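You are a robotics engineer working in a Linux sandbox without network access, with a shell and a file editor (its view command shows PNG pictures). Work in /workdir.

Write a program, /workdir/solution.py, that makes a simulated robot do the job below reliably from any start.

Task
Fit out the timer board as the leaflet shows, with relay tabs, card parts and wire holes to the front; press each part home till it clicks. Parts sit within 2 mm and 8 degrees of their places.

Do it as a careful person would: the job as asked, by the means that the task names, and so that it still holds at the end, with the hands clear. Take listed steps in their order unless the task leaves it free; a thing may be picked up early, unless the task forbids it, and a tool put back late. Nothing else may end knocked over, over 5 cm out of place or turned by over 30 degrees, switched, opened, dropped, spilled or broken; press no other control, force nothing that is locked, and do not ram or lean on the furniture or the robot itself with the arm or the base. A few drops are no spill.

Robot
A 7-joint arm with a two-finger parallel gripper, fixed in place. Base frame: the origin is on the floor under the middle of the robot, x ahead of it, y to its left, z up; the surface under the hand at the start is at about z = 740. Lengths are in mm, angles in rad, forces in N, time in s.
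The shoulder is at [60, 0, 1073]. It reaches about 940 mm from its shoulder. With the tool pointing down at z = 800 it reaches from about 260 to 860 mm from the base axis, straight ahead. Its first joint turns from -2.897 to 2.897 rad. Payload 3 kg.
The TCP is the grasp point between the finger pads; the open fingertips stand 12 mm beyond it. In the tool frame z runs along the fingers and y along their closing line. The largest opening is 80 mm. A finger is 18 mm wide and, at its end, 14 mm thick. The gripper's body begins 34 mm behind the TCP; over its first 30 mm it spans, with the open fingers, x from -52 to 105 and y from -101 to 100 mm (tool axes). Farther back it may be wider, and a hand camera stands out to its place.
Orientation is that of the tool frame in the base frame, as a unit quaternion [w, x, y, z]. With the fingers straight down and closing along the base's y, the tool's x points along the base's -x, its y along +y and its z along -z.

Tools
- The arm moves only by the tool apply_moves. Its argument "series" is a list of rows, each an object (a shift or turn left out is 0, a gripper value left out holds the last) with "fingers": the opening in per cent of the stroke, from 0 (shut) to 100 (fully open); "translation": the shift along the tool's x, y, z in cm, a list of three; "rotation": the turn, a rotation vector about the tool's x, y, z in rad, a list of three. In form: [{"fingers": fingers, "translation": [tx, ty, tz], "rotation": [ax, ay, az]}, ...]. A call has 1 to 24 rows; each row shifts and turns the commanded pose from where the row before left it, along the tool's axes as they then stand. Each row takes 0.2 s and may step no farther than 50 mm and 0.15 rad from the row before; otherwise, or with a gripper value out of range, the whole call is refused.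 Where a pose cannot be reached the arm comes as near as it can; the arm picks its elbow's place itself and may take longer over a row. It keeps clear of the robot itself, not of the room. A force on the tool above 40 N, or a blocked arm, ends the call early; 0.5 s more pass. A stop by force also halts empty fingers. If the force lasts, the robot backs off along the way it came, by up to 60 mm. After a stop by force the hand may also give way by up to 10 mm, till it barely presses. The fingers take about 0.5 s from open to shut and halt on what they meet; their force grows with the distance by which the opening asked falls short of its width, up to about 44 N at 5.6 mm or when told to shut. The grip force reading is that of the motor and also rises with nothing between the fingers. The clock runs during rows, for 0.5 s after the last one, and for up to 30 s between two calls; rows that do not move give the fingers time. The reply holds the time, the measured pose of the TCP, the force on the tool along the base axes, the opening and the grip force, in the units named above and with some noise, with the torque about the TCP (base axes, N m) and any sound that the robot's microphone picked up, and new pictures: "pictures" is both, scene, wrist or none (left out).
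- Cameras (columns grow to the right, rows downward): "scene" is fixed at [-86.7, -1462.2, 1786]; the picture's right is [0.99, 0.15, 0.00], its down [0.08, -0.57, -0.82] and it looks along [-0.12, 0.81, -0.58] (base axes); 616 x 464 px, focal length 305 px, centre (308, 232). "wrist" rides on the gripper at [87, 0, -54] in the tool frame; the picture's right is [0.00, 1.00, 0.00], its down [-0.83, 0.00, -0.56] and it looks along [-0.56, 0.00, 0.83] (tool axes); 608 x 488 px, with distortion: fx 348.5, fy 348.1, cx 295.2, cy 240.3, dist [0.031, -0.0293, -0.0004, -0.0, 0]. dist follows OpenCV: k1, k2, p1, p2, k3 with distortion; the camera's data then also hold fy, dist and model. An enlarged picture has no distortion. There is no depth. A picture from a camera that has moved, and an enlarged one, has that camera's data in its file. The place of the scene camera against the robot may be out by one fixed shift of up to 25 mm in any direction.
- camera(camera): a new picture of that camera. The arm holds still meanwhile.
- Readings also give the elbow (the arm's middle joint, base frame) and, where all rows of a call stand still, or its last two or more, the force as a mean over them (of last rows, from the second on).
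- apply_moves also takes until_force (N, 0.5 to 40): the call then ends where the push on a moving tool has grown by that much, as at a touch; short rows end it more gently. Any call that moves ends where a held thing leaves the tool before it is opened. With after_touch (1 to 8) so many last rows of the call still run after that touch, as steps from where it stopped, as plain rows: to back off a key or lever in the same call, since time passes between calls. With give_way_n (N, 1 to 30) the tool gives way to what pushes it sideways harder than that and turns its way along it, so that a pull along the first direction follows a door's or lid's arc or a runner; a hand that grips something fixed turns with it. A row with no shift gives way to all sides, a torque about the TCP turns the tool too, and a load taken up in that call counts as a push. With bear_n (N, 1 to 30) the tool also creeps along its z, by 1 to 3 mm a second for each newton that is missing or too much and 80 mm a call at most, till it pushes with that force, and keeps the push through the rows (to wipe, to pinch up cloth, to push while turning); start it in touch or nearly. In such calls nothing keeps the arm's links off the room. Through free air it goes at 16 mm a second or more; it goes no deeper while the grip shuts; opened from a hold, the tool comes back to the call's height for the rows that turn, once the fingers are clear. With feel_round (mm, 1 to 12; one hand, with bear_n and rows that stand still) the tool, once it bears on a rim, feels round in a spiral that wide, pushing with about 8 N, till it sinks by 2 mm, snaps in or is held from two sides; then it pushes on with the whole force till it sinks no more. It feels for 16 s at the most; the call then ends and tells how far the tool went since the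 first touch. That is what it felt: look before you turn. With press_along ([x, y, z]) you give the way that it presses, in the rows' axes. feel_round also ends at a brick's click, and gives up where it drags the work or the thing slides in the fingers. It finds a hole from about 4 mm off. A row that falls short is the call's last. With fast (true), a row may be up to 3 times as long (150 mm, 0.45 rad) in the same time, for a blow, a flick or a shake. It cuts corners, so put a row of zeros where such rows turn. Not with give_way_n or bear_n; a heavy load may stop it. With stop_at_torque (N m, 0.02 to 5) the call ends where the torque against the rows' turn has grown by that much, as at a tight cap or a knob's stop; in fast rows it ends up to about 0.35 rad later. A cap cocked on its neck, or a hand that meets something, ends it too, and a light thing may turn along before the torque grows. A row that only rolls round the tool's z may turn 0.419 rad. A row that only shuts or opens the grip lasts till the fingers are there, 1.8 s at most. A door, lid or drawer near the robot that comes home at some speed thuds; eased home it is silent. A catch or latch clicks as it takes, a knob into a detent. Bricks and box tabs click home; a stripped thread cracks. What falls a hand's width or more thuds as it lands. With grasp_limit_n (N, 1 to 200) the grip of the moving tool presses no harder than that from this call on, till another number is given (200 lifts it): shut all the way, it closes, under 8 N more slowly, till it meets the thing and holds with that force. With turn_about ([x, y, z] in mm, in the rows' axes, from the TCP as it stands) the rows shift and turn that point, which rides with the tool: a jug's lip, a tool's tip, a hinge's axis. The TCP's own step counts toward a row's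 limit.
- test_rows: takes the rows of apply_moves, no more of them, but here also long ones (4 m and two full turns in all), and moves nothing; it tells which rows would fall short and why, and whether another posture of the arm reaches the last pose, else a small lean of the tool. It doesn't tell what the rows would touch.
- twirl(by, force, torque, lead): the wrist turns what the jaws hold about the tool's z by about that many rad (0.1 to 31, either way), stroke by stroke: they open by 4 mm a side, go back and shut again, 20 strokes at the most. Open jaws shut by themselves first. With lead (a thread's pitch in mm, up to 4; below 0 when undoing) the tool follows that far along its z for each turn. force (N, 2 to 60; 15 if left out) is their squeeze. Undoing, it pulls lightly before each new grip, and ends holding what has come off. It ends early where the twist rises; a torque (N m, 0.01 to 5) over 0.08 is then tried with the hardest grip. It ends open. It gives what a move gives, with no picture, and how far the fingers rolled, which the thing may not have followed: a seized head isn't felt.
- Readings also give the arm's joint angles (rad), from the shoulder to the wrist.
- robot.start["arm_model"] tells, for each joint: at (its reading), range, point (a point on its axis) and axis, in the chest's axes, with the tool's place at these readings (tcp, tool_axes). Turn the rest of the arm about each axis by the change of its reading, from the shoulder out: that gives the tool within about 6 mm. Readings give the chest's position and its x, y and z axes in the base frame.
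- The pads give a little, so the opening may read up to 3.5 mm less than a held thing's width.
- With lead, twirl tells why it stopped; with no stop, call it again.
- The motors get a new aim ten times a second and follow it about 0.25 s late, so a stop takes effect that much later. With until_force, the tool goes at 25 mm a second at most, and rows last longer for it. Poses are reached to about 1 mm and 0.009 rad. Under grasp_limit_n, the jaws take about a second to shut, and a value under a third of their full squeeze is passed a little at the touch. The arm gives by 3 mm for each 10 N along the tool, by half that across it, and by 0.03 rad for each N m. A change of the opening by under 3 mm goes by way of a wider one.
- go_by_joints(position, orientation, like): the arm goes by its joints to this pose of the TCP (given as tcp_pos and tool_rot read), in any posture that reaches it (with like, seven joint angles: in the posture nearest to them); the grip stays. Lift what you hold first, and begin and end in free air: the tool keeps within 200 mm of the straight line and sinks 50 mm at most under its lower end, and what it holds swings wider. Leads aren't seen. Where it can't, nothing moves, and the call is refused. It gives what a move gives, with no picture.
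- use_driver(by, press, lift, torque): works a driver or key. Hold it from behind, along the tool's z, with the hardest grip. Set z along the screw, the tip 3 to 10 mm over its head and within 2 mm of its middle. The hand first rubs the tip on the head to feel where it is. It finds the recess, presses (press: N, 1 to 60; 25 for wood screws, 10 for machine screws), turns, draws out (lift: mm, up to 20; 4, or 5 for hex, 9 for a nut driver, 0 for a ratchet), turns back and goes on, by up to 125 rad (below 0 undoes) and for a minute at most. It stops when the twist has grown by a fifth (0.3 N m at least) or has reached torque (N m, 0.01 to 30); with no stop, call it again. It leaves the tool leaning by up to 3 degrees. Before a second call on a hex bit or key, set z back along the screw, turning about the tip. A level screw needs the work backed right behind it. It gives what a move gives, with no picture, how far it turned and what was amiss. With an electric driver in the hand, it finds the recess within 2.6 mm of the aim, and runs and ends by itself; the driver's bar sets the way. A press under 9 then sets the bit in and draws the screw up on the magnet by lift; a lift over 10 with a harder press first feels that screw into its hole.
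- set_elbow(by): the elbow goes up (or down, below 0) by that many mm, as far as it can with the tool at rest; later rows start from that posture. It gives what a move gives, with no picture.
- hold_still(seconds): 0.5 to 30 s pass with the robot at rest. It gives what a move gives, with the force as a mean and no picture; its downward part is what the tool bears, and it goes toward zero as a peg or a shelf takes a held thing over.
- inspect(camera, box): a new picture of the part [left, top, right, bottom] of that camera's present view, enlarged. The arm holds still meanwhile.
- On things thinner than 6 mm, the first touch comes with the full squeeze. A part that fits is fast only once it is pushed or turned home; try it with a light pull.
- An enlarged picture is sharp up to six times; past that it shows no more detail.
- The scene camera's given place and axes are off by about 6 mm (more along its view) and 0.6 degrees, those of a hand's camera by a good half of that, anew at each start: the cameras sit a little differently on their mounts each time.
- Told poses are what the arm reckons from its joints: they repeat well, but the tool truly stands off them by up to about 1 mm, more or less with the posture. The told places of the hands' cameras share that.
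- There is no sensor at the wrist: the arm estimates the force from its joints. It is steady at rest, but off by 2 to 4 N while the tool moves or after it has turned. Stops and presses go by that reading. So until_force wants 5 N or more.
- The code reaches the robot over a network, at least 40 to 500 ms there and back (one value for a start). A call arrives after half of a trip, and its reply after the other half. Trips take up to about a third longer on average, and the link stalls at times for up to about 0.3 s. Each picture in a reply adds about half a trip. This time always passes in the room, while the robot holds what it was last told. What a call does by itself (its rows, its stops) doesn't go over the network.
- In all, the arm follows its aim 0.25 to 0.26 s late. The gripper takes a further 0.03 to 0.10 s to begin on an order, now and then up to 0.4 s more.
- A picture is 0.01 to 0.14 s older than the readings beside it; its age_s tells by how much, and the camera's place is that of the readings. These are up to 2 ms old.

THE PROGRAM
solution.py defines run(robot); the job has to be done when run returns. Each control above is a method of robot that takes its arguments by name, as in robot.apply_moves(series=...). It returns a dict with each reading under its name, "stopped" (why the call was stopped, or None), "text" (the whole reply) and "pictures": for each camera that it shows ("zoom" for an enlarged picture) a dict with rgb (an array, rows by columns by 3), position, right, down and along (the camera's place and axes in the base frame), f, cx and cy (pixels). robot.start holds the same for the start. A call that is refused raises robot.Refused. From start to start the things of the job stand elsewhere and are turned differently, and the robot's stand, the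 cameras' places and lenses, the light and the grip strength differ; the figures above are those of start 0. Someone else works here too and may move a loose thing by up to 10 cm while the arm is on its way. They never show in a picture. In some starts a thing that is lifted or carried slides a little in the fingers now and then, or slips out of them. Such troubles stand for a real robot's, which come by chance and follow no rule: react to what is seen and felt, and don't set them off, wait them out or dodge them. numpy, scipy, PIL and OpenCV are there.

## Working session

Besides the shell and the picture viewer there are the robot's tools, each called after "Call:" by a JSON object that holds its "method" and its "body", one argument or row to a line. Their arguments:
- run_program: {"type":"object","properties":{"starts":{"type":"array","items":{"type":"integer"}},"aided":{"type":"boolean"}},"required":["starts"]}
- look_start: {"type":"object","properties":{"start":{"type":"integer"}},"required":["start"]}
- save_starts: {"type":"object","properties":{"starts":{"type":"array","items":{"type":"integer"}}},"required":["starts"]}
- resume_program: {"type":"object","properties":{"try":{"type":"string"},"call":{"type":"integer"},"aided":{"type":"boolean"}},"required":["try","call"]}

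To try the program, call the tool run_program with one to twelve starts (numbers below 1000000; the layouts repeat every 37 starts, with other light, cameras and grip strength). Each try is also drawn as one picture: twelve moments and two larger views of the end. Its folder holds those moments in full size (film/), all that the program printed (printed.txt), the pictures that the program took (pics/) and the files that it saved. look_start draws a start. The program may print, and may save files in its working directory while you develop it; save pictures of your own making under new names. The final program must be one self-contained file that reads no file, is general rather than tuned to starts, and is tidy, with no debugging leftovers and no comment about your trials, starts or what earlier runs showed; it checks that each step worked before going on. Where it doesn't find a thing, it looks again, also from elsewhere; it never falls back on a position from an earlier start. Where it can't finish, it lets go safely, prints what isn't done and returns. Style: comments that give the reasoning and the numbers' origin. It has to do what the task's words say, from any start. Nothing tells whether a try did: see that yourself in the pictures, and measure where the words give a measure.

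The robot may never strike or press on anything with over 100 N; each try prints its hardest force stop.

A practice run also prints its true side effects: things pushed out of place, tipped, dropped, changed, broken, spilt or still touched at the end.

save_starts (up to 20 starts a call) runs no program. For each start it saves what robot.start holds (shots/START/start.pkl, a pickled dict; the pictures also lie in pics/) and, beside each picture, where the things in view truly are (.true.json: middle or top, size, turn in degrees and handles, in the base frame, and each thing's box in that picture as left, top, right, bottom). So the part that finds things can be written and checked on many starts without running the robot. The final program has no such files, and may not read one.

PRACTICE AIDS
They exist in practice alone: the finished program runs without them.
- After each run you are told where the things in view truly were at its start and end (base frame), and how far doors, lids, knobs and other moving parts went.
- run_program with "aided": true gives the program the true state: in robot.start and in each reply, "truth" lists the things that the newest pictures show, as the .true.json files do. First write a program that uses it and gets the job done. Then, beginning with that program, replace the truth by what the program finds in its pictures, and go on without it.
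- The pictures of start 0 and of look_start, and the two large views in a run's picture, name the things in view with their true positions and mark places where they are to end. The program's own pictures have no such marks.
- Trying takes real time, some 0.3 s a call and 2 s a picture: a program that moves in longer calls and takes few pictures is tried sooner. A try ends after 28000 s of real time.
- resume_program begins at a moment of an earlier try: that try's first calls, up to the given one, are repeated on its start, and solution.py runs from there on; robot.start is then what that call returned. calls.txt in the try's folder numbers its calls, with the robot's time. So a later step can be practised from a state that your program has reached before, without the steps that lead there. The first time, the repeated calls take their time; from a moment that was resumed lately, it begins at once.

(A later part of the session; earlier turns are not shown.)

```bash
cd /workdir && wc -l src/*.py && cat src/70_plan.py
```

```text
   185 src/10_geometry.py
   172 src/20_models.py
   298 src/30_vision.py
   187 src/40_arm.py
   105 src/50_bench.py
   356 src/60_scene.py
   347 src/70_plan.py
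   270 src/80_job.py
  1920 total


# ---------------------------------------------------------------------------------------------
# Planning how to hold a part. All sockets leave room only for fingers in front of and behind the
# part. Where it can't be taken that way, or doesn't stand upright, it is first set down elsewhere.
# ---------------------------------------------------------------------------------------------
PLAY = 6.0                              # how much wider than the part the fingers open
STEEPEST = np.radians(61)               # the hand's lean at which it meets the bench
REGRASP = 2.5                           # the cost of setting a part down; an easy grasp costs about 0.5
CARRY = 0.001                           # the cost of each mm that it is carried on a detour
ROUGH = 1.5                             # the least cost of a rough grip


class Grip:
    """A way to hold a part: the tool's pose in the part's frame, and the width between the pads.

    In a `rough` grip the pads meet no faces squarely, so the part may turn as they close. A shallow
    one is tried `deeper` (mm) than planned: the fingertips then rest on whatever is below.
    """

    def __init__(self, tool, width, cost=0.0, rough=False, deeper=0.0):
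        self.tool, self.width, self.cost, self.rough, self.deeper = tool, width, cost, rough, deeper
        self.opening = width + PLAY


@functools.cache
def grips_of(kind, every):
    """The usual grips (from above, across the depth), or every one. Those turned alike are adjacent."""
    quarters = (0,) if kind.round_about is not None else (0, 1, 2, 3) if every else (0, 2)
    # The fingertips pass the middle of the piece held by 12 mm less `back`: the deeper, the safer.
    # Off the pads' middle, a grip gets past a neighbour, or keeps a leaning hand off the bench.
    asides = (0, -1.2, 1.2, -2.5, 2.5, -5, 5, -7.5, 7.5) if every else (0,)
    backs = (6, 8, 9.5, 10.5, 12, 14, 15.5) if every else (6, 8, 9.5)
    shifts = np.array([(aside, 0, -back) for aside in asides for back in backs])
    costs = 0.03 * (shifts[:, 0] ** 2 + (shifts[:, 2] + 6) ** 2)
    grips, itself, steps = [], Obstacles(kind.solids), np.linspace(-0.5, 0.5, 11)
    for quarter, pitch in itertools.product(quarters, range(-180, 180, 5) if every else range(-30, 31, 10)):
        rotation, width = tool_rotation(quarter * np.pi / 2, np.radians(pitch)), kind.hold[1 - quarter % 2]
        centred = pose(kind.hold[3] * Z, rotation)
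        clear = itself.clearance(HAND + finger_solids(width + PLAY), centred, shifts) > 1
        # Some of the face (of a round part: of its line of contact) must lie 1.5 mm inside the pad.
        along = np.cross(Z, rotation[:, 1]) * kind.hold[quarter % 2] * (kind is not PIN)
        face = np.array([u * along + v * kind.hold[2] * Z for u in steps for v in steps]) @ rotation
        pinched = np.any(np.all(abs(face - shifts[:, None] - 2.5 * Z) < (7.6, 1, 8.1), 2), 1)
        grips += [Grip(centred @ pose(shift), width, cost, deeper=2 * (cost > 2))
                  for shift, cost in zip(shifts[clear & pinched], costs[clear & pinched])]
    return grips + (skimming_grips(kind) if every and kind in CARDS else [])


def skimming_grips(card):
    """Pinches of the side edges of a card that lies flat, with the fingertips down at its lower face."""
    grips = []
    for quarter, side, pitch in itertools.product((1, 3), (-1, 1), (30, 45, 60, 90)):
        rotation = tool_rotation(quarter * np.pi / 2, np.radians(side * pitch))
        down = np.sign(rotation[1, 2]) * Y
        lowest = rotation @ (9 * np.sign(round(rotation[:, 0] @ down, 2)), 0, 12)
        grips += [Grip(pose(height * Z + depth * down - lowest, rotation), card.hold[0],
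                       2 + 0.02 * abs(height - 28) - 0.2 * depth, deeper=3 - depth)
                  for height in (20, 28, 36, 44) for depth in (0.3, -0.5, -1.3)]
    return grips


def rough_grips(part):
    """Pinches of a part as it lies, from any heading and with any lean."""
    centre, itself = carry(part.frame, part.kind.hold[3] * Z), Obstacles(part.solids)
    corners, grips = part.solids[0].corners - centre, []
    shifts = np.array([(aside, 0, -back) for aside in (0, -4, 4) for back in (6, 8, 10)])
    costs = ROUGH + 0.03 * (shifts[:, 0] ** 2 + (shifts[:, 2] + 6) ** 2)
    for angles in itertools.product(range(0, 360, 15), range(-50, 51, 10), range(-30, 31, 10)):
        heading, pitch, roll = np.radians(angles)
        rotation = tool_rotation(heading, pitch) @ turn(roll * X)
        across = corners @ rotation[:, 1]
        width = round(np.ptp(across))
        skew = min(angle_between(rotation[:, 1], axis) for axis in np.vstack([part.frame[:3, :3].T, -part.frame[:3, :3].T]))
        centred = pose(centre + rotation[:, 1] * (across.max() + across.min()) / 2, rotation)
        clear = itself.clearance(finger_solids(width + PLAY), centred, shifts) > 1
        grips += [Grip(inv(part.frame) @ centred @ pose(shift), width, cost + 1.5 * skew, rough=True)
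                  for shift, cost in zip(shifts[clear], costs[clear])]
    return grips


class Station:
    """A pose that a part rests in: each grip's cost there (inf: impossible), and the twin it is for.

    With `exact`, no twins are tried. Where the part can't be lifted at once, `routes` tells for a grip
    which way it is slid first.
    """

    def __init__(self, scene, obstacles, kind, frame, grips, exact=False):
        arm = scene.arm
        self.costs, self.frames = np.full(len(grips), np.inf), np.zeros((len(grips), 4, 4))
        self.routes = {}
        middle = carry(frame, kind.middle)
        by_fingers, by_hand = obstacles.near(middle, 75), obstacles.near(middle, 280)
        for _, group in itertools.groupby(range(len(grips)), key=lambda n: grips[n].tool[:3, :3].tobytes()):
            group = np.array(list(group))
            base = grips[group[0]]
            shifts = carry(inv(base.tool), [grips[number].tool[:3, 3] for number in group])
            for twin in [np.eye(4)] if base.rough or exact else kind.twins:
                tool = frame @ twin @ base.tool
                lean, roll = np.arccos(np.clip(-tool[2, 2], -1, 1)), abs(tool[2, 1])
                if lean > STEEPEST or roll > 0.55:
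                    continue
                fingers = by_fingers.clearance(finger_solids(base.opening), tool, shifts)
                if fingers.max() < 0.4:
                    continue
                body = by_hand.clearance(HAND, tool, shifts)
                costs = 1.2 * lean + 3 * roll + (1 - fingers / 3).clip(0) + 1.5 * (1 - body / 12).clip(0)
                costs[(fingers < 0.4) | (body < 2)] = np.inf
                joints = arm.posture(tool) if np.any(costs < self.costs[group]) else None
                if joints is not None and obstacles.room(arm.forearm(joints)).min() > 62:
                    eye = carry(tool, CAMERA_ON_TOOL[:3, 3]) + 25 * Z
                    costs += arm.strain(joints) + 0.6 * by_fingers.hide(eye, middle + 4 * Z)
                    costs += sum(norm((tool - mishap)[:3] * (1, 1, 1, 0.02)) < 0.5 for mishap in scene.mishaps)
                    better = costs < self.costs[group]
                    self.costs[group[better]], self.frames[group[better]] = costs[better], frame @ twin


def route_off_board(obstacles, board, pin, tool):
    """The roomiest short way to slide a pin past the board's edge, held by an upright tool.

    `pin` and `tool` are in the board's frame. Returns the effort (mm) and the shifts on the way.
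    """
    xs, ys = pin[0] + np.arange(-250, 251), pin[1] + np.arange(-170, 171)
    xs, ys = xs[abs(xs) < 130], ys[abs(ys) < 90]            # ends where the head is well past the edge
    boxes = np.array([(corners.min(0), corners.max(0)) for corners in
                      (carry(inv(board), solid.corners) for solid in obstacles.solids)])

    def room(offset, half, above):
        """Round a rectangle that rides with the pin, to all that stands higher than a level."""
        low, high = boxes[boxes[:, 1, 2] > above, :, :2].transpose(1, 2, 0)
        dx, dy = (np.maximum(low[k] - at[:, None] - offset[k], at[:, None] + offset[k] - high[k]) - half[k]
                  for k, at in enumerate((xs, ys)))
        return np.hypot(dx.clip(0), dy.clip(0)[:, None]).min(2).ravel()

    shifts = np.stack(np.broadcast_arrays(xs - pin[0], ys[:, None] - pin[1], 0), -1).reshape(-1, 3)
    away = norm(shifts, axis=1)
    head = room((0, 0), (0, 0), BOARD_TOP + 0.5) - 6.5 + (2 - 0.3 * away).clip(0)       # it may start in touch
    pads = room(tool[:2, 3] - pin[:2], abs(tool[:2, :2]) @ (9, 21.2), tool[2, 3] - 12.4)
    free = np.minimum(head, pads)
    effort = np.where(free > 0.3, 1 + 6 / (free + 0.5) ** 2, np.inf)
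    steps = {1: 1, len(xs): 1, len(xs) - 1: 2 ** 0.5, len(xs) + 1: 2 ** 0.5}
    graph = sparse.diags([length * (effort[k:] + effort[:-k]) / 2 for k, length in steps.items()], list(steps))
    efforts, before = dijkstra(graph, directed=False, indices=away.argmin(), return_predecessors=True)
    rim = np.flatnonzero(np.pad(np.zeros((len(ys) - 2, len(xs) - 2)), 1, constant_values=1))
    cells = [rim[efforts[rim].argmin()]]
    while before[cells[-1]] >= 0:
        cells.append(before[cells[-1]])
    return efforts[cells[0]], shifts[cells[::-1]]


def sliding_station(scene, obstacles, pin, grips):
    """The station of a stuck pin. A pull of 28 N doesn't lift it, but it slides along the board.

    The lanes between the sockets run along the board's axes, so the fingers are held along those.
    """
    station, ways = Station(scene, obstacles, PIN, pin.frame, grips, exact=True), []
    station.costs[:] = np.inf
    upright = [number for number, grip in enumerate(grips) if grip.tool[2, 2] < -0.999]
    spot = carry(inv(scene.board), pin.frame[:3, 3])
    for quarter in range(4):
        frame = scene.board @ pose(spot, turn(quarter * np.pi / 2 * Z))
        costs = Station(scene, obstacles, PIN, frame, [grips[number] for number in upright], exact=True).costs
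        ways += [(cost + grips[number].cost, number, frame) for cost, number in zip(costs, upright) if cost < np.inf]
    best = np.inf
    for cost, number, frame in sorted(ways, key=first):
        if cost + 0.7 > best:
            break
        grip, tool = grips[number], frame @ grips[number].tool
        effort, shifts = route_off_board(obstacles, scene.board, spot, inv(scene.board) @ tool)
        shifts = shifts @ scene.board[:3, :3].T
        if (cost + effort / 100 < best and scene.arm.posture(shifted(tool, shifts[-1])) is not None
                and obstacles.clearance(HAND + finger_solids(grip.width), tool, shifts @ tool[:3, :3]).min() > 0):
            best = cost + effort / 100
            station.costs[number], station.frames[number] = best - grip.cost, frame
            station.routes[number] = tool[:3, 3] + shifts
    return station


def taking_station(scene, obstacles, part, grips):
    if scene.is_stuck(part):
        return sliding_station(scene, obstacles, part, grips)
    return Station(scene, obstacles, part.kind, part.frame, grips)


def free_spots(scene, obstacles, near):
    """Free spots of the bench in easy reach: two off its edges and near a point, then the two roomiest."""
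    grid = np.array([(x, y, 0) for x in range(BENCH_LEFT + 55, BENCH_RIGHT - 54, 5)
                     for y in range(BENCH_FRONT + 55, 70, 5)], float)
    spots = carry(scene.board, grid)
    standing = Obstacles([solid for solid in obstacles.solids if solid.corners[:, 2].max() > spots[0, 2] + 1])
    room = standing.room(spots + 4 * Z)
    inland = np.min([grid[:, 0] - BENCH_LEFT, BENCH_RIGHT - grid[:, 0], grid[:, 1] - BENCH_FRONT], 0)
    handy = room.clip(0, 50) + 0.6 * inland.clip(0, 80) - 0.03 * norm(spots - near, axis=1)
    roomy = room.clip(0, 60) + 0.05 * abs(grid[:, 0]) - 0.1 * grid[:, 1]
    far, free, chosen = 0.1 * (abs(norm(spots[:, :2], axis=1) - 600) - 100).clip(0), room > 30, []
    for merit in (handy, handy, roomy, roomy):
        if free.any():
            chosen.append(grid[np.where(free, merit - far, -np.inf).argmax()])
            free &= norm(grid - chosen[-1], axis=1) > 90
    return chosen


def resting_places(scene, obstacles, part, attitude):
    """Free poses that a part can be left in."""
    kind, yaws = part.kind, [turn(quarter * np.pi / 2 * Z) for quarter in range(4)]
    nests = {PIN: PIN_NESTS, RED_CARD: CARD_NESTS, PURPLE_CARD: CARD_NESTS, FUSE: FUSE_NESTS}.get(kind)
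    if attitude == "as it is":
        rotations = [yaw @ (inv(scene.board) @ part.frame)[:3, :3] for yaw in yaws]
    elif nests and attitude == "upright":
        # A pin is let go with a good half of its stem in the holder, and drops the rest of the way.
        frames = [scene.board @ pose(nest + 4 * Z * (kind is PIN), yaw)
                  for nest in nests for yaw in (yaws[::2] if kind.round_about is None else yaws[:1])]
        return [frame for frame in frames if all(norm(other.middle - carry(frame, kind.middle)) > 15
                                                 for other in scene.parts if other is not part)]
    elif kind is FUSE or kind in CARDS and attitude != "lying":
        return []
    else:
        # A lying part has its top to the left or right, as the free strips of the bench run that way.
        tips = {"upright": (0,), "lying": (-np.pi / 2, np.pi / 2), "upside down": (np.pi,)}[attitude]
        spins = yaws[:1] if kind is PIN else yaws[1::2] if kind in CARDS else yaws
        rotations = [turn(tip * Y) @ spin for tip in tips for spin in spins]
    return [scene.board @ pose(spot - rotation @ kind.middle * (1, 1, 0) - (kind.corners @ rotation[2]).min() * Z,
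                               rotation) for spot in free_spots(scene, obstacles, part.middle) for rotation in rotations]


class Move:
    """Take a part from a station with one of the grips, and leave it at `end` (`final`: its seat)."""

    def __init__(self, part, grips, number, station, end, final=False):
        self.part, self.grip, self.end, self.final = part, grips[number], end, final
        self.start, self.route = station.frames[number], station.routes.get(number)


def plan(scene, part, goal, ignored=()):
    """The first move of the cheapest way to bring a part to its seat, or None."""
    kind, obstacles = part.kind, scene.obstacles([part, *ignored])
    for every in (False, True):
        grips = grips_of(kind, every)
        start, end = taking_station(scene, obstacles, part, grips), Station(scene, obstacles, kind, goal, grips)
        own = np.array([grip.cost for grip in grips])
        pressing = end.costs + own + 3 * (own - 0.6).clip(0)        # only a firm grip bears the push
        if (start.costs + pressing).min() < 1.5 + REGRASP:
            break
    if np.isinf(start.costs.min()) or np.isinf(end.costs.min()):
        return None
    # Backwards from the goal: what it costs, with the part held in each grip, to finish by a station.
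    to_finish, obstacles = [(end, pressing)], scene.obstacles([part])
    for attitude in ("upright", "lying", "upside down"):
        cheapest = min((start.costs + costs).min() for _, costs in to_finish)
        if cheapest < (1.5 + REGRASP if attitude == "upright" else np.inf):
            break
        onward = np.min([costs for _, costs in to_finish], 0)
        for frame in resting_places(scene, obstacles, part, attitude):
            station = Station(scene, obstacles, kind, frame, grips)
            detour = REGRASP + CARRY * (norm((frame - part.frame)[:3, 3]) + norm((frame - goal)[:3, 3]))
            to_finish.append((station, own + station.costs + detour + (station.costs + onward).min()))
    station, costs = min(to_finish, key=lambda way: (start.costs + way[1]).min())
    best = (start.costs + costs).argmin()
    if np.isinf(start.costs[best] + costs[best]):
        return None
    return Move(part, grips, best, start, station.frames[best], station is end)


def cheapest_rest(scene, part, grips, costs):
    """The cheapest of some grips to leave a part somewhere free with: its number and the pose there."""
    obstacles, rough = scene.obstacles([part]), grips[0].rough
    numbers = np.sort(np.argsort(costs)[:min(np.isfinite(costs).sum(), 300)])
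    for attitude in ("as it is",) if rough else ("upright", "as it is", "lying", "upside down"):
        ways = []
        for frame in resting_places(scene, obstacles, part, attitude):
            away = norm((frame - part.frame)[:3, 3])
            if away > 30 or part is scene.held:
                station = Station(scene, obstacles, part.kind, frame, [grips[number] for number in numbers])
                total = station.costs + costs[numbers] + CARRY * (1 + 3 * rough) * away
                ways.append((total.min(), numbers[total.argmin()], station.frames[total.argmin()]))
        if ways and min(ways, key=first)[0] < np.inf:
            return min(ways, key=first)[1:]
    return None, None


def ways_to_take(scene, obstacles, part):
    """Sets of grips for a part where it is, ever more costly to try: each with its station and costs."""
    for stage in range(2 if scene.is_stuck(part) else 3):
        grips = rough_grips(part) if stage == 2 else grips_of(part.kind, stage == 1)
        station = taking_station(scene, obstacles, part, grips)
        yield grips, station, station.costs + [grip.cost for grip in grips]


def taking_cost(scene, obstacles, part):
    least = np.inf
    for _, _, costs in ways_to_take(scene, obstacles, part):
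        least = min(least, costs.min(initial=np.inf))
        if least < 2:
            break
    return least


def is_handy(scene, part):
    """Whether a part lies where moving it into the open would gain nothing."""
    obstacles = scene.obstacles([part])
    return any(norm((carry(scene.board, spot) - part.middle)[:2]) < 30 for spot in free_spots(scene, obstacles, part.middle))


def plan_aside(scene, part, ignored=()):
    """A move that takes a part into the open, or None."""
    best = (np.inf, None)
    for grips, start, costs in ways_to_take(scene, scene.obstacles([part, *ignored]), part):
        number, end = cheapest_rest(scene, part, grips, costs) if costs.min(initial=np.inf) < best[0] else (None, None)
        if end is not None:
            best = min(best, (costs[number], Move(part, grips, number, start, end)), key=first)
        if best[0] < 2:
            break
    return best[1]


def plan_clearing(scene, part, goal):
    """A move that takes away a neighbour which keeps a part from its seat, or None."""
    others = [other for other in scene.loose() if other is not part]
    for ignored in ([other for other in others if other.kind not in CARDS], others):
        move = plan(scene, part, goal, ignored) or plan_aside(scene, part, ignored)
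        if move:
            hand = HAND + finger_solids(move.grip.opening) + moved(part.kind.solids, inv(move.grip.tool))
            rooms = {other: min(Obstacles(other.solids).clearance(hand, frame @ move.grip.tool)
                                for frame in (move.start, move.end)) for other in ignored}
            for other in sorted(rooms, key=rooms.get):
                move = plan_aside(scene, other) if rooms[other] < 2 else None
                if move:
                    return move
    return None


def plan_ahead(scene, steps):
    """A move that brings out a part which those fitted before it would wall in, or None."""
    kinds = [kind for kind, _ in steps]
    for part in scene.loose():
        if part.kind in kinds[1:] and not part.stays_free and not scene.is_stuck(part):
            earlier = steps[:len(kinds) - 1 - kinds[::-1].index(part.kind)]
            gone = [other for other in scene.loose() if other is part or other.kind in dict(earlier)]
            fitted = [solid for kind, seat in earlier for solid in moved(kind.solids, scene.board @ pose(seat))]
            later = taking_cost(scene, Obstacles(scene.solids(gone) + fitted), part)
            now = taking_cost(scene, scene.obstacles([part]), part) if later > 2 else later
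            part.stays_free = later < min(now + 0.7, np.inf)
            move = None if part.stays_free else plan_aside(scene, part)
            if move:
                return move
    return None
```

```bash
cd /workdir && cat src/80_job.py
```

```text
# ---------------------------------------------------------------------------------------------
# The job
# ---------------------------------------------------------------------------------------------
class Job:
    def __init__(self, arm):
        self.arm, self.scene, self.surveys, self.grip = arm, Scene(arm), 0, None
        self.scene.get_bearings()

    def fit_part(self, steps):
        """Do the first of the steps left. Each round acts on what is seen then, whatever went before."""
        name, troubles, self.surveys = steps[0][0].name, 0, 0
        for _ in range(20):
            tool = None
            try:
                move = self.next_move(steps)
                if move is None:
                    break
                tool = move.start @ move.grip.tool
                self.pick(move)
                tool = move.end @ move.grip.tool
                if move.final:
                    return self.press_home(move.end)
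                self.set_down(move.end)
            except Trouble as trouble:
                print(f"{name}: {trouble}")
                self.free_hand()
                troubles += 1
                if troubles == 7:
                    break
                if tool is not None:
                    self.scene.mishaps.append(tool)
                # A part that is lost must be found first, and something may have been put in the way.
                if troubles % 2 == 0 or any(self.scene.missing(kind) for kind, _ in steps):
                    self.scene.take_stock(self.scene.survey(troubles - 1))
        raise Trouble(f"the {name} couldn't be found, taken or pressed home")

    def next_move(self, steps):
        """What to move next: the step's part or one that has to make way. Looks round if need be."""
        scene, (kind, seat) = self.scene, steps[0]
        goal = scene.board @ pose(seat)
        move = plan_ahead(scene, steps)
        while move is None:
            wanted = sorted(scene.loose(kind), key=lambda part: norm(part.frame - goal))
            for part in wanted:
                if move is None and all(Obstacles(other.solids).clearance(kind.solids, goal) > 2
                                        for other in scene.loose() if other is not part):
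                    move = plan(scene, part, goal)
            for part in wanted:
                if move is None and not is_handy(scene, part):
                    move = plan_aside(scene, part)
            for part in wanted:
                move = move or plan_clearing(scene, part, goal)
            if move or self.surveys == 4:
                break
            scene.parts = [part for part in scene.parts if part not in wanted]
            scene.take_stock(scene.survey(self.surveys))
            self.surveys += 1
        return move

    # -- picking

    def pick(self, move):
        arm, scene, part, grip = self.arm, self.scene, move.part, move.grip
        part.frame, self.grip = move.start, grip
        scene.travel(shifted(part.frame @ grip.tool, 30 * Z), opening=grip.opening)
        # A last look, from the posture of the grasp: the part may have been moved meanwhile.
        shot = arm.zoom(part.middle, part.kind.size + 30)
        share, frame = refine([shot], part.kind, part.frame, [1.5, 1.5, 0.3, 0.01, 0.01, 0.05],
                              (2, 1, 0.5, 0.6), scene.around(part.middle, [part]))
        if share < 0.45 or norm(carry(frame, part.kind.middle) - part.middle) > 4:
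            self.look_again(part)
            raise Trouble("it isn't where it was")
        part.frame = frame
        tool = frame @ grip.tool
        arm.settle(shifted(tool, 20 * Z))
        if arm.shift(-20 * Z, step=3, until_force=8, rest=1) and arm.tool[2, 3] > tool[2, 3] + 1.5:
            arm.shift(30 * Z)
            self.look_again(part)
            raise Trouble("the hand met something on its way down")
        arm.settle(tool)
        if grip.deeper and move.route is None:
            arm.shift(-grip.deeper * Z, step=1, rest=1)
        arm.follow([], opening=0, rest=1)
        if not self.holds():
            arm.follow([], opening=grip.opening, rest=1)
            arm.shift(30 * Z, step=8)
            self.look_again(part)
            raise Trouble("the fingers didn't close on it squarely")
        # The pads centre and square the part; only its place along their faces stays as it was.
        miss = (inv(arm.tool) @ tool)[:3, 3]
        scene.held, scene.in_hand = part, shifted(inv(grip.tool), miss * (1, 0, 1))
        free = move.route is None or self.slide(move.route)
        if not free or arm.shift(20 * Z, step=4, until_force=25) or not self.holds():
            self.let_go()
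            self.look_again(part)
            raise Trouble("it didn't come up with the hand")

    def slide(self, route):
        """Draw the held pin along a route. Returns whether it got to the end.

        It takes up to 17 N to slide, and the arm yields 0.35 mm to each N. So each step aims that
        far ahead of where the hand is, and 3 mm more, in the direction that the route goes on.
        """
        arm, reached = self.arm, [-9] * 4
        while self.holds():
            here = arm.tool[:3, 3]
            reached.append(norm(route - here, axis=1).argmin())
            if reached[-1] > len(route) - 4 or reached[-1] < reached[-5] + 2:
                break
            way, lag = (route[min(reached[-1] + 4, len(route) - 1)] - here) * (1, 1, 0), (arm.aim[:3, 3] - here) * (1, 1, 0)
            if arm.follow([shifted(arm.aim, way / norm(way) * min(norm(lag) + 3, 10) - lag)]):
                break
        arm.shift((arm.tool - arm.aim)[:3, 3] * (1, 1, 0))
        return reached[-1] > len(route) - 4

    def holds(self):
        """The pads give, so the opening reads 0.7 to 1.8 mm less than the width held."""
        width = self.grip.width
        return (0.4 if self.grip.rough else max(width - 2.8, 0.4)) < self.arm.gap < width + 0.5 + 3 * self.grip.rough

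    def look_again(self, part):
        scene = self.scene
        scene.parts.remove(part)
        scene.examine(part.middle, [kind for kind in KINDS if kind is part.kind or kind.hue and kind.hue == part.kind.hue])

    # -- placing

    def see_in_hand(self):
        """Measure the held part's pose in the hand, where it may have slid down or swung."""
        arm, scene, kind = self.arm, self.scene, self.scene.held.kind
        if not self.holds():
            raise Trouble("it has slipped in the fingers")
        middle = carry(scene.in_hand, kind.middle)
        centred = shifted(scene.in_hand, -carry(scene.in_hand, kind.hold[3] * Z) * Y)
        shot = arm.zoom(carry(arm.tool, middle), kind.size + 25)
        blockers, down = scene.around(carry(arm.tool, middle)), shot.tool[:3, :3].T @ -Z * (1, 0, 1)

        def match(guess, reaches):
            """The pads leave it a shift along their faces and a swing; a change has to earn its keep."""
            def place(values, _=None):
                return shot.tool @ turned_about(middle, values[3] * Y) @ shifted(guess, values[:3])
            values, share = fit([shot], kind.solids, place, [0.7, 0.5, 1, 0.03], reaches, blockers)
            seen = inv(shot.tool) @ place(values)
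            shift, swung = carry(seen, kind.middle) - middle, norm(turn_vector(seen @ inv(centred)))
            doubt = min(0.02 * norm(shift), 0.05) + 0.03 * abs(np.cross(shift, down)[1]) + swung
            return share - min(doubt, 0.2), seen

        guesses = [shifted(turned_about(4 * Z, swung * Y) @ centred, slid * down)
                   for slid in np.arange(-2, 13, 2) for swung in (-0.3, -0.15, 0, 0.15, 0.3)]
        guesses += [shifted(centred, aside * X) for aside in (-6, -4, -2, 2, 4, 6)]
        likely = sorted((match(guess, (1.2,)) for guess in guesses), key=first, reverse=True)[:4]
        share, seen = max((match(guess, (1.5, 0.8, 0.4, 0.5)) for _, guess in [(0, centred)] + likely), key=first)
        if share < 0.15:
            raise Trouble("it can't be made out in the fingers")
        scene.in_hand = seen

    def hover(self, goal):
        """Hold the part over a pose, checked by eye. Returns the tool's pose for the part to be there."""
        arm, scene = self.arm, self.scene
        for _ in range(3):
            planned = goal @ inv(scene.in_hand)
            scene.travel(shifted(planned, 22 * Z))
            if not self.grip.rough:
                self.see_in_hand()
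            tool, obstacles = goal @ inv(scene.in_hand), scene.obstacles()
            if (obstacles.clearance(HAND, tool) < 1
                    or obstacles.clearance(finger_solids(self.grip.opening - 2), tool) < -1):
                raise Trouble("as it is held now, the hand would be in the way")
            if norm(turn_vector(tool @ inv(planned))) < 0.1:
                break
        return tool

    def press_home(self, goal):
        arm, scene, part = self.arm, self.scene, self.scene.held
        for hardest in (30, 36):
            tool = self.hover(goal)
            # The arm's own error varies by up to 1 mm with its posture; the board as seen from here shows it.
            blockers = [solid for other in scene.parts if other is not part for solid in other.solids]
            blockers += moved(part.kind.solids, arm.tool @ scene.in_hand)
            here = pose(goal[:3, 3])
            values, share = fit([arm.look()], moved(BOARD, inv(here) @ scene.board), lambda v, _: nudged(here, v),
                                [0.7, 0.7, 0.5, 0.002, 0.002, 0.003], (1.5, 1, 0.6, 0.6), blockers)
            tool = shifted(tool, values[:3] * (share > 0.3))
            arm.settle(shifted(tool, 13 * Z))
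            arm.sounds = ""
            # The catches give at 10 to 20 N, and the arm yields 1 mm to each 2 N. A harder push
            # follows only where the part has gone into its socket, not where it stands on the rim.
            arm.shift(-25 * Z, step=1.2, until_force=9 if part.kind is SINK else 21)
            if part.kind is not SINK and "snap" not in arm.sounds and arm.tool[2, 3] < tool[2, 3] + 6.5:
                arm.shift(-22 * Z, step=1.2, until_force=hardest)
            short = arm.tool[2, 3] - tool[2, 3]
            arm.shift(max(arm.tool[2, 3] - arm.aim[2, 3] - 1, 0) * Z, step=3, rest=1)
            # The heat sink has no catch: it is home once it has sunk into its 5 mm deep frame.
            if short < 2 if part.kind is SINK else "snap" in arm.sounds:
                self.let_go()
                part.frame, part.seated = goal, True
                return
            print(f"{part.kind.name}: no click, {short:.1f} mm short")
            arm.shift((22 - short) * Z, step=3)
        raise Trouble("it doesn't click home")

    def set_down(self, goal):
        arm, part = self.arm, self.scene.held
        tool = self.hover(goal)
        arm.settle(shifted(tool, 12 * Z))
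        arm.shift(-13 * Z, step=1.2, until_force=6, rest=1)
        if arm.tool[2, 3] > tool[2, 3] + (10 if self.grip.rough else 5):
            arm.shift(20 * Z, step=4)
            raise Trouble("it met something as it was set down")
        self.let_go()
        self.look_again(part)

    def let_go(self):
        arm, scene = self.arm, self.scene
        if arm.gap > 0.4:
            scene.held.frame = arm.tool @ scene.in_hand
        scene.held = None
        arm.follow([], opening=self.grip.opening, rest=1)
        arm.shift(30 * Z, step=8)

    def free_hand(self):
        """After trouble: leave what the fingers still hold on a free spot, lowered until it touches."""
        arm, scene, part = self.arm, self.scene, self.scene.held
        if part is None:
            return
        self.grip = Grip(inv(scene.in_hand), arm.gap + 1, rough=self.grip.rough)
        if arm.gap > 0.4:
            try:
                _, goal = cheapest_rest(scene, part, [self.grip], np.zeros(1))
                if goal is not None:
                    return self.set_down(goal)
            except Trouble as trouble:
                print(f"{part.kind.name}: {trouble}")
        if scene.held is None:
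            return
        if arm.gap > 0.4:
            spot = carry(scene.board, free_spots(scene, scene.obstacles(), arm.tool[:3, 3])[0])
            scene.travel(pose(spot + 75 * Z, tool_rotation(heading_of(scene.board) + np.pi)))
            arm.shift(-65 * Z, step=3, until_force=6)
            self.let_go()
            self.look_again(part)
        else:
            scene.parts.remove(part)
            scene.held = None
            arm.follow([], opening=OPEN / 2, rest=1)

    def withdraw(self):
        """Hand empty, open, and well above the board."""
        self.free_hand()
        self.scene.look_at((0, -40, 35), 0, 0.2, 350)


def run(robot):
    job, steps = None, list(STEPS)
    try:
        job = Job(Arm(robot))
        while steps:
            job.fit_part(steps)
            steps.pop(0)
    except (Trouble, robot.Refused) as trouble:
        print(f"Stopped: {trouble}. Not fitted: {', '.join(kind.name for kind, _ in steps)}.")
    try:
        if job:
            job.withdraw()
    except (Trouble, robot.Refused) as trouble:
        print(f"The hand couldn't be withdrawn: {trouble}.")
    if not steps:
        print("All parts are fitted.")
```

```bash
cd /workdir && cat src/10_geometry.py src/20_models.py
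```

```text
import functools
import itertools
import operator

import cv2
import numpy as np
from scipy import sparse
from scipy.optimize import least_squares
from scipy.sparse.csgraph import dijkstra
from scipy.spatial import ConvexHull
from scipy.spatial.transform import Rotation

# ---------------------------------------------------------------------------------------------
# Geometry. Poses are 4 x 4 matrices, lengths are in mm and angles in rad.
# ---------------------------------------------------------------------------------------------
X, Y, Z = np.eye(3)
inv = np.linalg.inv
norm = np.linalg.norm
first = operator.itemgetter(0)


def turn(vector):
    """The rotation matrix of a rotation vector."""
    return cv2.Rodrigues(np.array(vector, float))[0]


def turn_vector(matrix):
    return Rotation.from_matrix(matrix[:3, :3]).as_rotvec()


def pose(position=(0, 0, 0), rotation=np.eye(3)):
    matrix = np.eye(4)
    matrix[:3, :3], matrix[:3, 3] = rotation, position
    return matrix


def carry(frame, points):
    """Points given in `frame`, in the frame that `frame` itself is given in."""
    return np.asarray(points, float) @ frame[:3, :3].T + frame[:3, 3]


def shifted(frame, by):
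    return pose(by) @ frame


def turned_about(point, vector):
    """The motion that turns by a rotation vector about a point."""
    return pose(point, turn(vector)) @ pose(-np.asarray(point, float))


def wrap(angle):
    return (angle + np.pi) % (2 * np.pi) - np.pi


def angle_between(a, b):
    return np.arctan2(norm(np.cross(a, b)), np.dot(a, b))


def swing(a, b):
    """The shortest rotation vector that takes direction a to direction b."""
    axis = np.cross(a, b)
    return axis / max(norm(axis), 1e-12) * angle_between(a, b)


class Solid:
    """A convex piece of a thing, or a flat mark on it (then it has a `facing`).

    `tone` tells how it stands out from what lies around it in a picture (None: not reliably).
    """

    def __init__(self, corners, tone=None, facing=None, opaque=True):
        self.corners, self.tone, self.facing = np.array(corners, float), tone, facing
        self.opaque = opaque and facing is None
        if self.opaque:
            self.planes = np.unique(ConvexHull(self.corners).equations.round(6) + 0.0, axis=0)

    def moved(self, frame):
        """A copy in another frame."""
        copy = Solid(carry(frame, self.corners), self.tone, opaque=False)
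        copy.opaque = self.opaque
        if self.facing is not None:
            copy.facing = frame[:3, :3] @ self.facing
        if self.opaque:
            copy.planes = self.planes @ inv(frame)
        return copy

    def entry(self, eye, points):
        """Where the rays from eye (0) through points (1) enter the piece; inf where they miss."""
        height = self.planes[:, :3] @ eye + self.planes[:, 3]
        rate = (points - eye) @ self.planes[:, :3].T
        at = -height / np.where(abs(rate) < 1e-9, 1e-9, rate)
        enter = np.where(rate < 0, at, 0).max(1)
        leave = np.where(rate >= 0, at, np.inf).min(1)
        return np.where(enter < leave, enter, np.inf)


def oblong(x, y, width, depth, radius=0.0):
    """The outline of a rectangle with rounded corners."""
    angles = np.linspace(0, np.pi / 2, 4) if radius else np.zeros(1)
    return np.array([(x + sx * (width / 2 - radius + radius * np.cos(a)),
                      y + sy * (depth / 2 - radius + radius * np.sin(a)))
                     for sx in (-1, 1) for sy in (-1, 1) for a in angles])


def circle(x, y, diameter):
    angles = np.arange(24) * np.pi / 12
    return np.c_[x + diameter / 2 * np.cos(angles), y + diameter / 2 * np.sin(angles)]


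def at_height(outline, z):
    return np.c_[outline, np.full(len(outline), z)]


def box(x, y, width, depth, foot, top, tone=None, radius=0.0, bevel=0.0):
    rings = [at_height(oblong(x, y, width, depth, radius), z) for z in (foot, top - bevel)]
    if bevel:
        inner = oblong(x, y, width - 2 * bevel, depth - 2 * bevel, max(radius - bevel, 0))
        rings.append(at_height(inner, top))
    return Solid(np.vstack(rings), tone)


def turned_piece(profile, tone=None):
    """A round piece about an upright axis, from (z, diameter) pairs."""
    return Solid(np.vstack([at_height(circle(0, 0, d), z) for z, d in profile]), tone)


def top_mark(outline, z, tone):
    return Solid(at_height(outline, z), tone, facing=Z)


def front_mark(outline, y, tone):
    return Solid(at_height(outline, y)[:, [0, 2, 1]], tone, facing=-Y)


def end_mark(outline, x, tone):
    return Solid(at_height(outline, x)[:, [2, 0, 1]], tone, facing=np.sign(x) * X)


def moved(solids, frame):
    return [solid.moved(frame) for solid in solids]


def corners_of(solids):
    return np.vstack([solid.corners for solid in solids])


class Obstacles:
    """Many solids, stacked so that the distance to the nearest one is quick to find."""

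    def __init__(self, solids):
        self.solids = [solid for solid in solids if solid.opaque]
        self.planes = np.vstack([solid.planes for solid in self.solids])
        self.corners = corners_of(self.solids)
        self.first_plane = np.cumsum([0] + [len(solid.planes) for solid in self.solids[:-1]])
        self.first_corner = np.cumsum([0] + [len(solid.corners) for solid in self.solids[:-1]])

    def room(self, points):
        """How far each point is from the nearest obstacle, at least."""
        heights = np.asarray(points) @ self.planes[:, :3].T + self.planes[:, 3]
        return np.maximum.reduceat(heights, self.first_plane, axis=1).min(1)

    def clearance(self, solids, frame, shifts=(0, 0, 0)):
        """How far solids, given in `frame`, are from the nearest obstacle at least, for each shift.

        Two convex pieces are at least as far apart as one of them is outside a face of the other.
        """
        corners, planes, least = carry(inv(frame), self.corners), self.planes @ frame, np.inf
        heights = shifts @ planes[:, :3].T + planes[:, 3]
        for solid in solids:
            if solid.opaque:
                normals = solid.planes[:, :3].T
                theirs = (solid.corners @ planes[:, :3].T).min(0) + heights
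                own = (np.minimum.reduceat(corners @ normals, self.first_corner)
                       + (solid.planes[:, 3] - shifts @ normals)[..., None, :])
                gaps = np.maximum(np.maximum.reduceat(theirs, self.first_plane, axis=-1), own.max(-1))
                least = np.minimum(least, gaps.min(-1))
        return least

    def near(self, point, radius):
        return Obstacles([solid for solid in self.solids if np.max(solid.planes @ np.r_[point, 1]) < radius])

    def hide(self, eye, point):
        """Whether something stands in the last 100 mm of a line of sight."""
        steps = np.arange(3, 100, 1.5)[:, None]
        return self.room(point + steps * (eye - point) / norm(eye - point)).min() < 0.5


# ---------------------------------------------------------------------------------------------
# Shapes of the kit and the hand, measured from calibrated close-up pictures and by touch.
# The board's frame: origin on the bench under its middle, x to the right, y to the back, z up.
# A part's frame: origin in the middle of its foot, z up, its front towards -y.
# ---------------------------------------------------------------------------------------------
BOARD_TOP, RIM = 20, 28                 # heights of the board's face and of its sockets' rims
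SINK_AT = (70, 42)
CARD_SLOTS = ((-76, 54), (-8, 54))
FUSE_CLIPS = ((70, -14), (70, -50))
RELAY_SOCKETS = ((-88, 0), (-50, 0), (-12, 0))
BLOCK_SOCKETS = ((-90, -54), (-54, -54), (-8, -54))
STUCK_FOOT = 8.5                        # height of a pin's tip when its stem is through the board
POLE = 7.62                             # pitch of a terminal block's poles

# The rack and the tray are screwed down beside the board. Their nests: where a part's foot rests.
RACK_X, TRAY_X = -235, 232
CARD_NESTS = [(RACK_X, y, 5.4) for y in (-3.5, 46.5)]
FUSE_NESTS = [(TRAY_X, y, 10.9) for y in (11.5, 49.5)]
PIN_NESTS = [(RACK_X + dx, -65.1, 7.2) for dx in (-22, 22)]
BENCH_LEFT, BENCH_RIGHT, BENCH_FRONT = -405, 400, -200


def board_solids():
    x, y = SINK_AT
    solids = [box(0, 0, 230, 150, BOARD_TOP - 1.6, BOARD_TOP, "green", radius=3)]
    solids += [box(*slot, 51.5, 9, BOARD_TOP, 29, "light") for slot in CARD_SLOTS]
    solids += [box(*socket, 23.5, 29.6, BOARD_TOP, RIM, "dark") for socket in RELAY_SOCKETS]
    for poles, socket in enumerate(BLOCK_SOCKETS, 2):
        size = (poles * POLE + 2.3, 12.3)
        solids += [box(*socket, *size, BOARD_TOP, RIM), top_mark(oblong(*socket, *size), RIM, "light")]
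    solids += [top_mark(oblong(x, y, 26, 18, 4.5), RIM + 0.3, "light"), box(x, y, 40, 30, BOARD_TOP, RIM)]
    for side in (-1, 1):                # the heat sink's posts and frame, and the fuse clips
        solids += [top_mark(oblong(x + 30 * side, y, 14, 14, 2), RIM + 0.1, "light"),
                   top_mark(circle(x + 30 * side, y, 4.5), RIM + 0.1, "dark"),
                   box(x + 30 * side, y, 14, 14, BOARD_TOP, RIM),
                   box(x, y + 20 * side, 82, 2, BOARD_TOP, 33),
                   box(x + 40 * side, y, 2, 42, BOARD_TOP, 33)]
        solids += [box(cx + 15.8 * side, cy, 11.5, 15.5, BOARD_TOP, 31.5) for cx, cy in FUSE_CLIPS]
    solids += [box(24, cy, 8, 8, BOARD_TOP, 30.5, radius=3) for cy in (-6, -30)]       # capacitors
    solids += [box(sx, sy, 7, 7, BOARD_TOP, 21.5) for sx in (-108, 108) for sy in (-68, 68)]   # screws
    return solids


BOARD = board_solids()
UNDER_BOARD = box(0, 0, 228, 148, 0, BOARD_TOP - 1.6)
FIXTURES = [box(0, 0, 264, 160, 0, 8), UNDER_BOARD]
FIXTURES += [box(x, -15.5, 100, 180, 0, 5) for x in (RACK_X, TRAY_X)]
FIXTURES += [box(RACK_X, PIN_NESTS[0][1], 70, 22, 5, 18.2)]
FIXTURES += [box(x, y, 52, 10, 5, 13.5) for x, y, _ in CARD_NESTS]
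FIXTURES += [box(x + dx, y, 12, 17, 5, 16.5) for dx in (-16, 16) for x, y, _ in FUSE_NESTS]
FIXTURES += [box(TRAY_X + dx, y, width, 13, 5, 13)                           # empty block nests
             for dx, y, width in ((-23, -36, 19), (21, -36, 26), (0, -80, 34))]
FIXTURES += [box(700, 100, 470, 900, 0, 150)]                                # whatever is on the next table
BENCH = box(0, 100, 1000, 620, -50, 0)

# The leaflet is a 420 mm wide sheet that leans back from its foot edge, where its frame lies.
# It can slide, so the wedge that the hand keeps clear of is 4 mm larger.
LEAFLET = Solid([(x, y + dy, z) for x in (-210, 210) for y, z in ((0, 1.5), (190, 265))
                 for dy in (0, 3)], "light")
LEAFLET_STAND = Solid([(x, y, z) for x in (-214, 214) for y, z in ((-6, 0), (189, 271), (260, 0))])


class Kind:
    """A kind of thing. The first of its solids is its body.

    `hold` is the piece of that which is gripped: width, depth, height, and z of its middle.
    `twins` are the motions that leave it looking and fitting the same.
    """

    def __init__(self, name, hue, solids, hold=None, round_about=None, two_way=False):
        self.name, self.hue, self.solids, self.hold = name, hue, solids, hold
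        self.round_about = round_about
        self.corners = corners_of([solid for solid in solids if solid.opaque])
        low, high = self.corners.min(0), self.corners.max(0)
        self.middle, self.size = (low + high) / 2, norm(high - low)
        self.twins = [pose(rotation=turn(angle * Z)) for angle in ((0, np.pi) if two_way else (0,))]
        if round_about is not None:
            self.twins = [turned_about(self.middle, angle * round_about) @ twin
                          for angle in np.arange(24) * np.pi / 12 for twin in self.twins]


def relay_kind(hue):
    sole = at_height(oblong(0, 0, 15.4, 21.4), 0)           # of its chamfered black foot
    solids = [box(0, 0, 21.5, 28, 8, 40, hue, radius=1.5, bevel=0.8),
              Solid(np.vstack([sole, box(0, 0, 18, 24, 2, 8).corners])), Solid(sole, "dark", facing=-Z),
              box(0, -9.3, 12, 6, 40, 41.2, "not " + hue, radius=1.2)]      # the tab
    return Kind(f"{hue} relay", hue, solids, (21.5, 28, 22, 29))


def block_kind(name, poles):
    width = poles * POLE
    solids = [box(0, 0, width, 13, 8, 23, "lime", bevel=0.5), box(0, 0, width - 2.2, 7.6, 0.4, 8, "lime")]
    for x in (np.arange(poles) - (poles - 1) / 2) * POLE:
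        solids += [top_mark(circle(x, 2, 4.7), 23.2, "not green"),           # screw
                   front_mark(oblong(x, 14.7, 4.5, 6.1), -6.55, "not green")]  # wire hole
    return Kind(f"{name} terminal block", "lime", solids, (width, 13, 15, 15.5))


def card_kind(name, hue, components):
    """`components` holds the (x, width, thickness, foot, top) of the larger ones on its front."""
    solids = [box(0, 0, 56, 1.6, 9.3, 50, hue), box(0, 0, 44, 1.6, 0, 9.3)]
    solids += [box(x, -0.8 - thick / 2, width, thick, foot, top, "not " + hue)
               for x, width, thick, foot, top in components]
    solids += [front_mark(oblong(x, 34.2, 2, 4), -0.85, "not " + hue) for x in range(-20, 21, 8)]
    return Kind(f"{hue} {name} card", hue, solids, (56, 1.6, 16, 42))


def sink_kind():
    solids = [box(0, 0, 36, 36, 3.8, 25.9), box(0, 0, 76, 36, 0, 3.8, radius=1.5),
              top_mark(oblong(0, 0, 76, 36, 1.5), 3.8, "any")]
    for end in (-1, 1):                 # the ends of the base and of the fins show its lean in the hand
        solids += [end_mark(oblong(0, 1.9, 33, 3.8), 38.05 * end, "any")]
        solids += [end_mark(oblong(4.28 * fin, 14.9, 1.7, 22.2), 18.05 * end, "any") for fin in (-4, 0, 4)]
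    solids += [top_mark(circle(x, 0, 5.3), 3.8, "dark") for x in (-30, 30)]
    solids += [top_mark(oblong(0, 4.28 * fin, 36, 1.7), 26, "light") for fin in range(-4, 5)]
    return Kind("heat sink", None, solids, (36, 36, 24, 14), two_way=True)


def fuse_kind():
    def ring(x, diameter):
        return at_height(circle(0, 5.15, diameter), x)[:, [2, 0, 1]]
    solids = [Solid(np.vstack([ring(-10, 9.8), ring(10, 9.8)]), "any")]
    for end in (-1, 1):                 # a metal cap with a bevelled end face
        solids += [Solid(np.vstack([ring(10 * end, 10.3), ring(18.3 * end, 10.3), ring(19 * end, 9)]), "any"),
                   Solid(ring(19.05 * end, 9), "any", facing=end * X)]
    return Kind("fuse", None, solids, (38, 9.8, 0, 5.15), round_about=X, two_way=True)


SINK, FUSE = sink_kind(), fuse_kind()
PIN = Kind("push pin", "orange", [turned_piece([(11, 13), (22, 13), (23, 11)], "orange"),
                                  turned_piece([(0, 2), (2.2, 4), (11, 4)], "orange")],
           (13, 13, 10, 17), round_about=Z)
RED_CARD = card_kind("display", "red", [(0, 36, 5.2, 12.5, 28.4)])
PURPLE_CARD = card_kind("logic", "purple", [(-6, 30, 2.2, 15, 22.6), (19.2, 5, 2.4, 13, 25)])
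CARDS = [RED_CARD, PURPLE_CARD]
BLUE_RELAY, YELLOW_RELAY = relay_kind("blue"), relay_kind("yellow")
BLOCKS = [block_kind("short", 2), block_kind("medium", 3), block_kind("long", 4)]
DISH = Kind("dish with a ball", "red",  # not of the kit: it is only found to be kept clear of
            [turned_piece([(24 + 16.3 * np.sin(a), 32.6 * np.cos(a)) for a in np.linspace(-1.4, 1.4, 15)], "red"),
             turned_piece([(0, 72), (19, 72)])], round_about=Z)
KINDS = [SINK, PIN, RED_CARD, PURPLE_CARD, FUSE, BLUE_RELAY, YELLOW_RELAY, *BLOCKS, DISH]

# The leaflet's steps 2 to 7, in order: each part with the place of its foot when it is home.
STEPS = [(SINK, (*SINK_AT, RIM))]
STEPS += [(PIN, (SINK_AT[0] + dx, SINK_AT[1], RIM + 4 - 11)) for dx in (-30, 30)]
STEPS += [(kind, (*slot, BOARD_TOP)) for kind, slot in zip(CARDS, CARD_SLOTS)]
STEPS += [(FUSE, (*clips, 23.3)) for clips in FUSE_CLIPS]
STEPS += [(kind, (*socket, BOARD_TOP))
          for kind, socket in zip((BLUE_RELAY, YELLOW_RELAY, BLUE_RELAY), RELAY_SOCKETS)]
STEPS += [(kind, (*socket, BOARD_TOP)) for kind, socket in zip(BLOCKS, BLOCK_SOCKETS)]

# The hand, in the tool's frame. The camera's place is from the robot's description; calibration
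# finds the rest. Behind the fingers: the body, a bar on one side, the camera, and the wrist.
CAMERA_ON_TOOL = pose((86.8, 0, -53.6), turn(-0.5972 * Y) @ turn(np.pi / 2 * Z))
HAND = [box(0, 0, 64, 204, -112, -34), box(-26, 0, 52, 92, -112, -44.5),
        Solid([(x, y, z) for y in (-22, 22)
               for x, z in ((30, -48.5), (96, -48.5), (110, -66), (110, -112), (30, -112))]),
        box(0, 0, 112, 112, -280, -112, radius=45)]


@functools.lru_cache(64)
def finger_solids(gap, oversize=0.0):
    """Each finger is a pad, 18 mm wide and 14.7 thick, on a shank that flares outwards."""
    def piece(side, levels):
        return Solid([(x, side * (gap / 2 + y), z) for z, inner, outer, half in levels
                      for y in (inner - oversize, outer + oversize)
                      for x in (-half - oversize, half + oversize)])
    return [piece(side, levels) for side in (-1, 1) for levels in (
        [(12 - oversize, 0, 14.7, 9), (-7, 0, 14.7, 9)],
        [(-5, 3.5, 15.5, 9.2), (-22, 8.5, 26, 11), (-60, 8.5, 26, 11)])]
```

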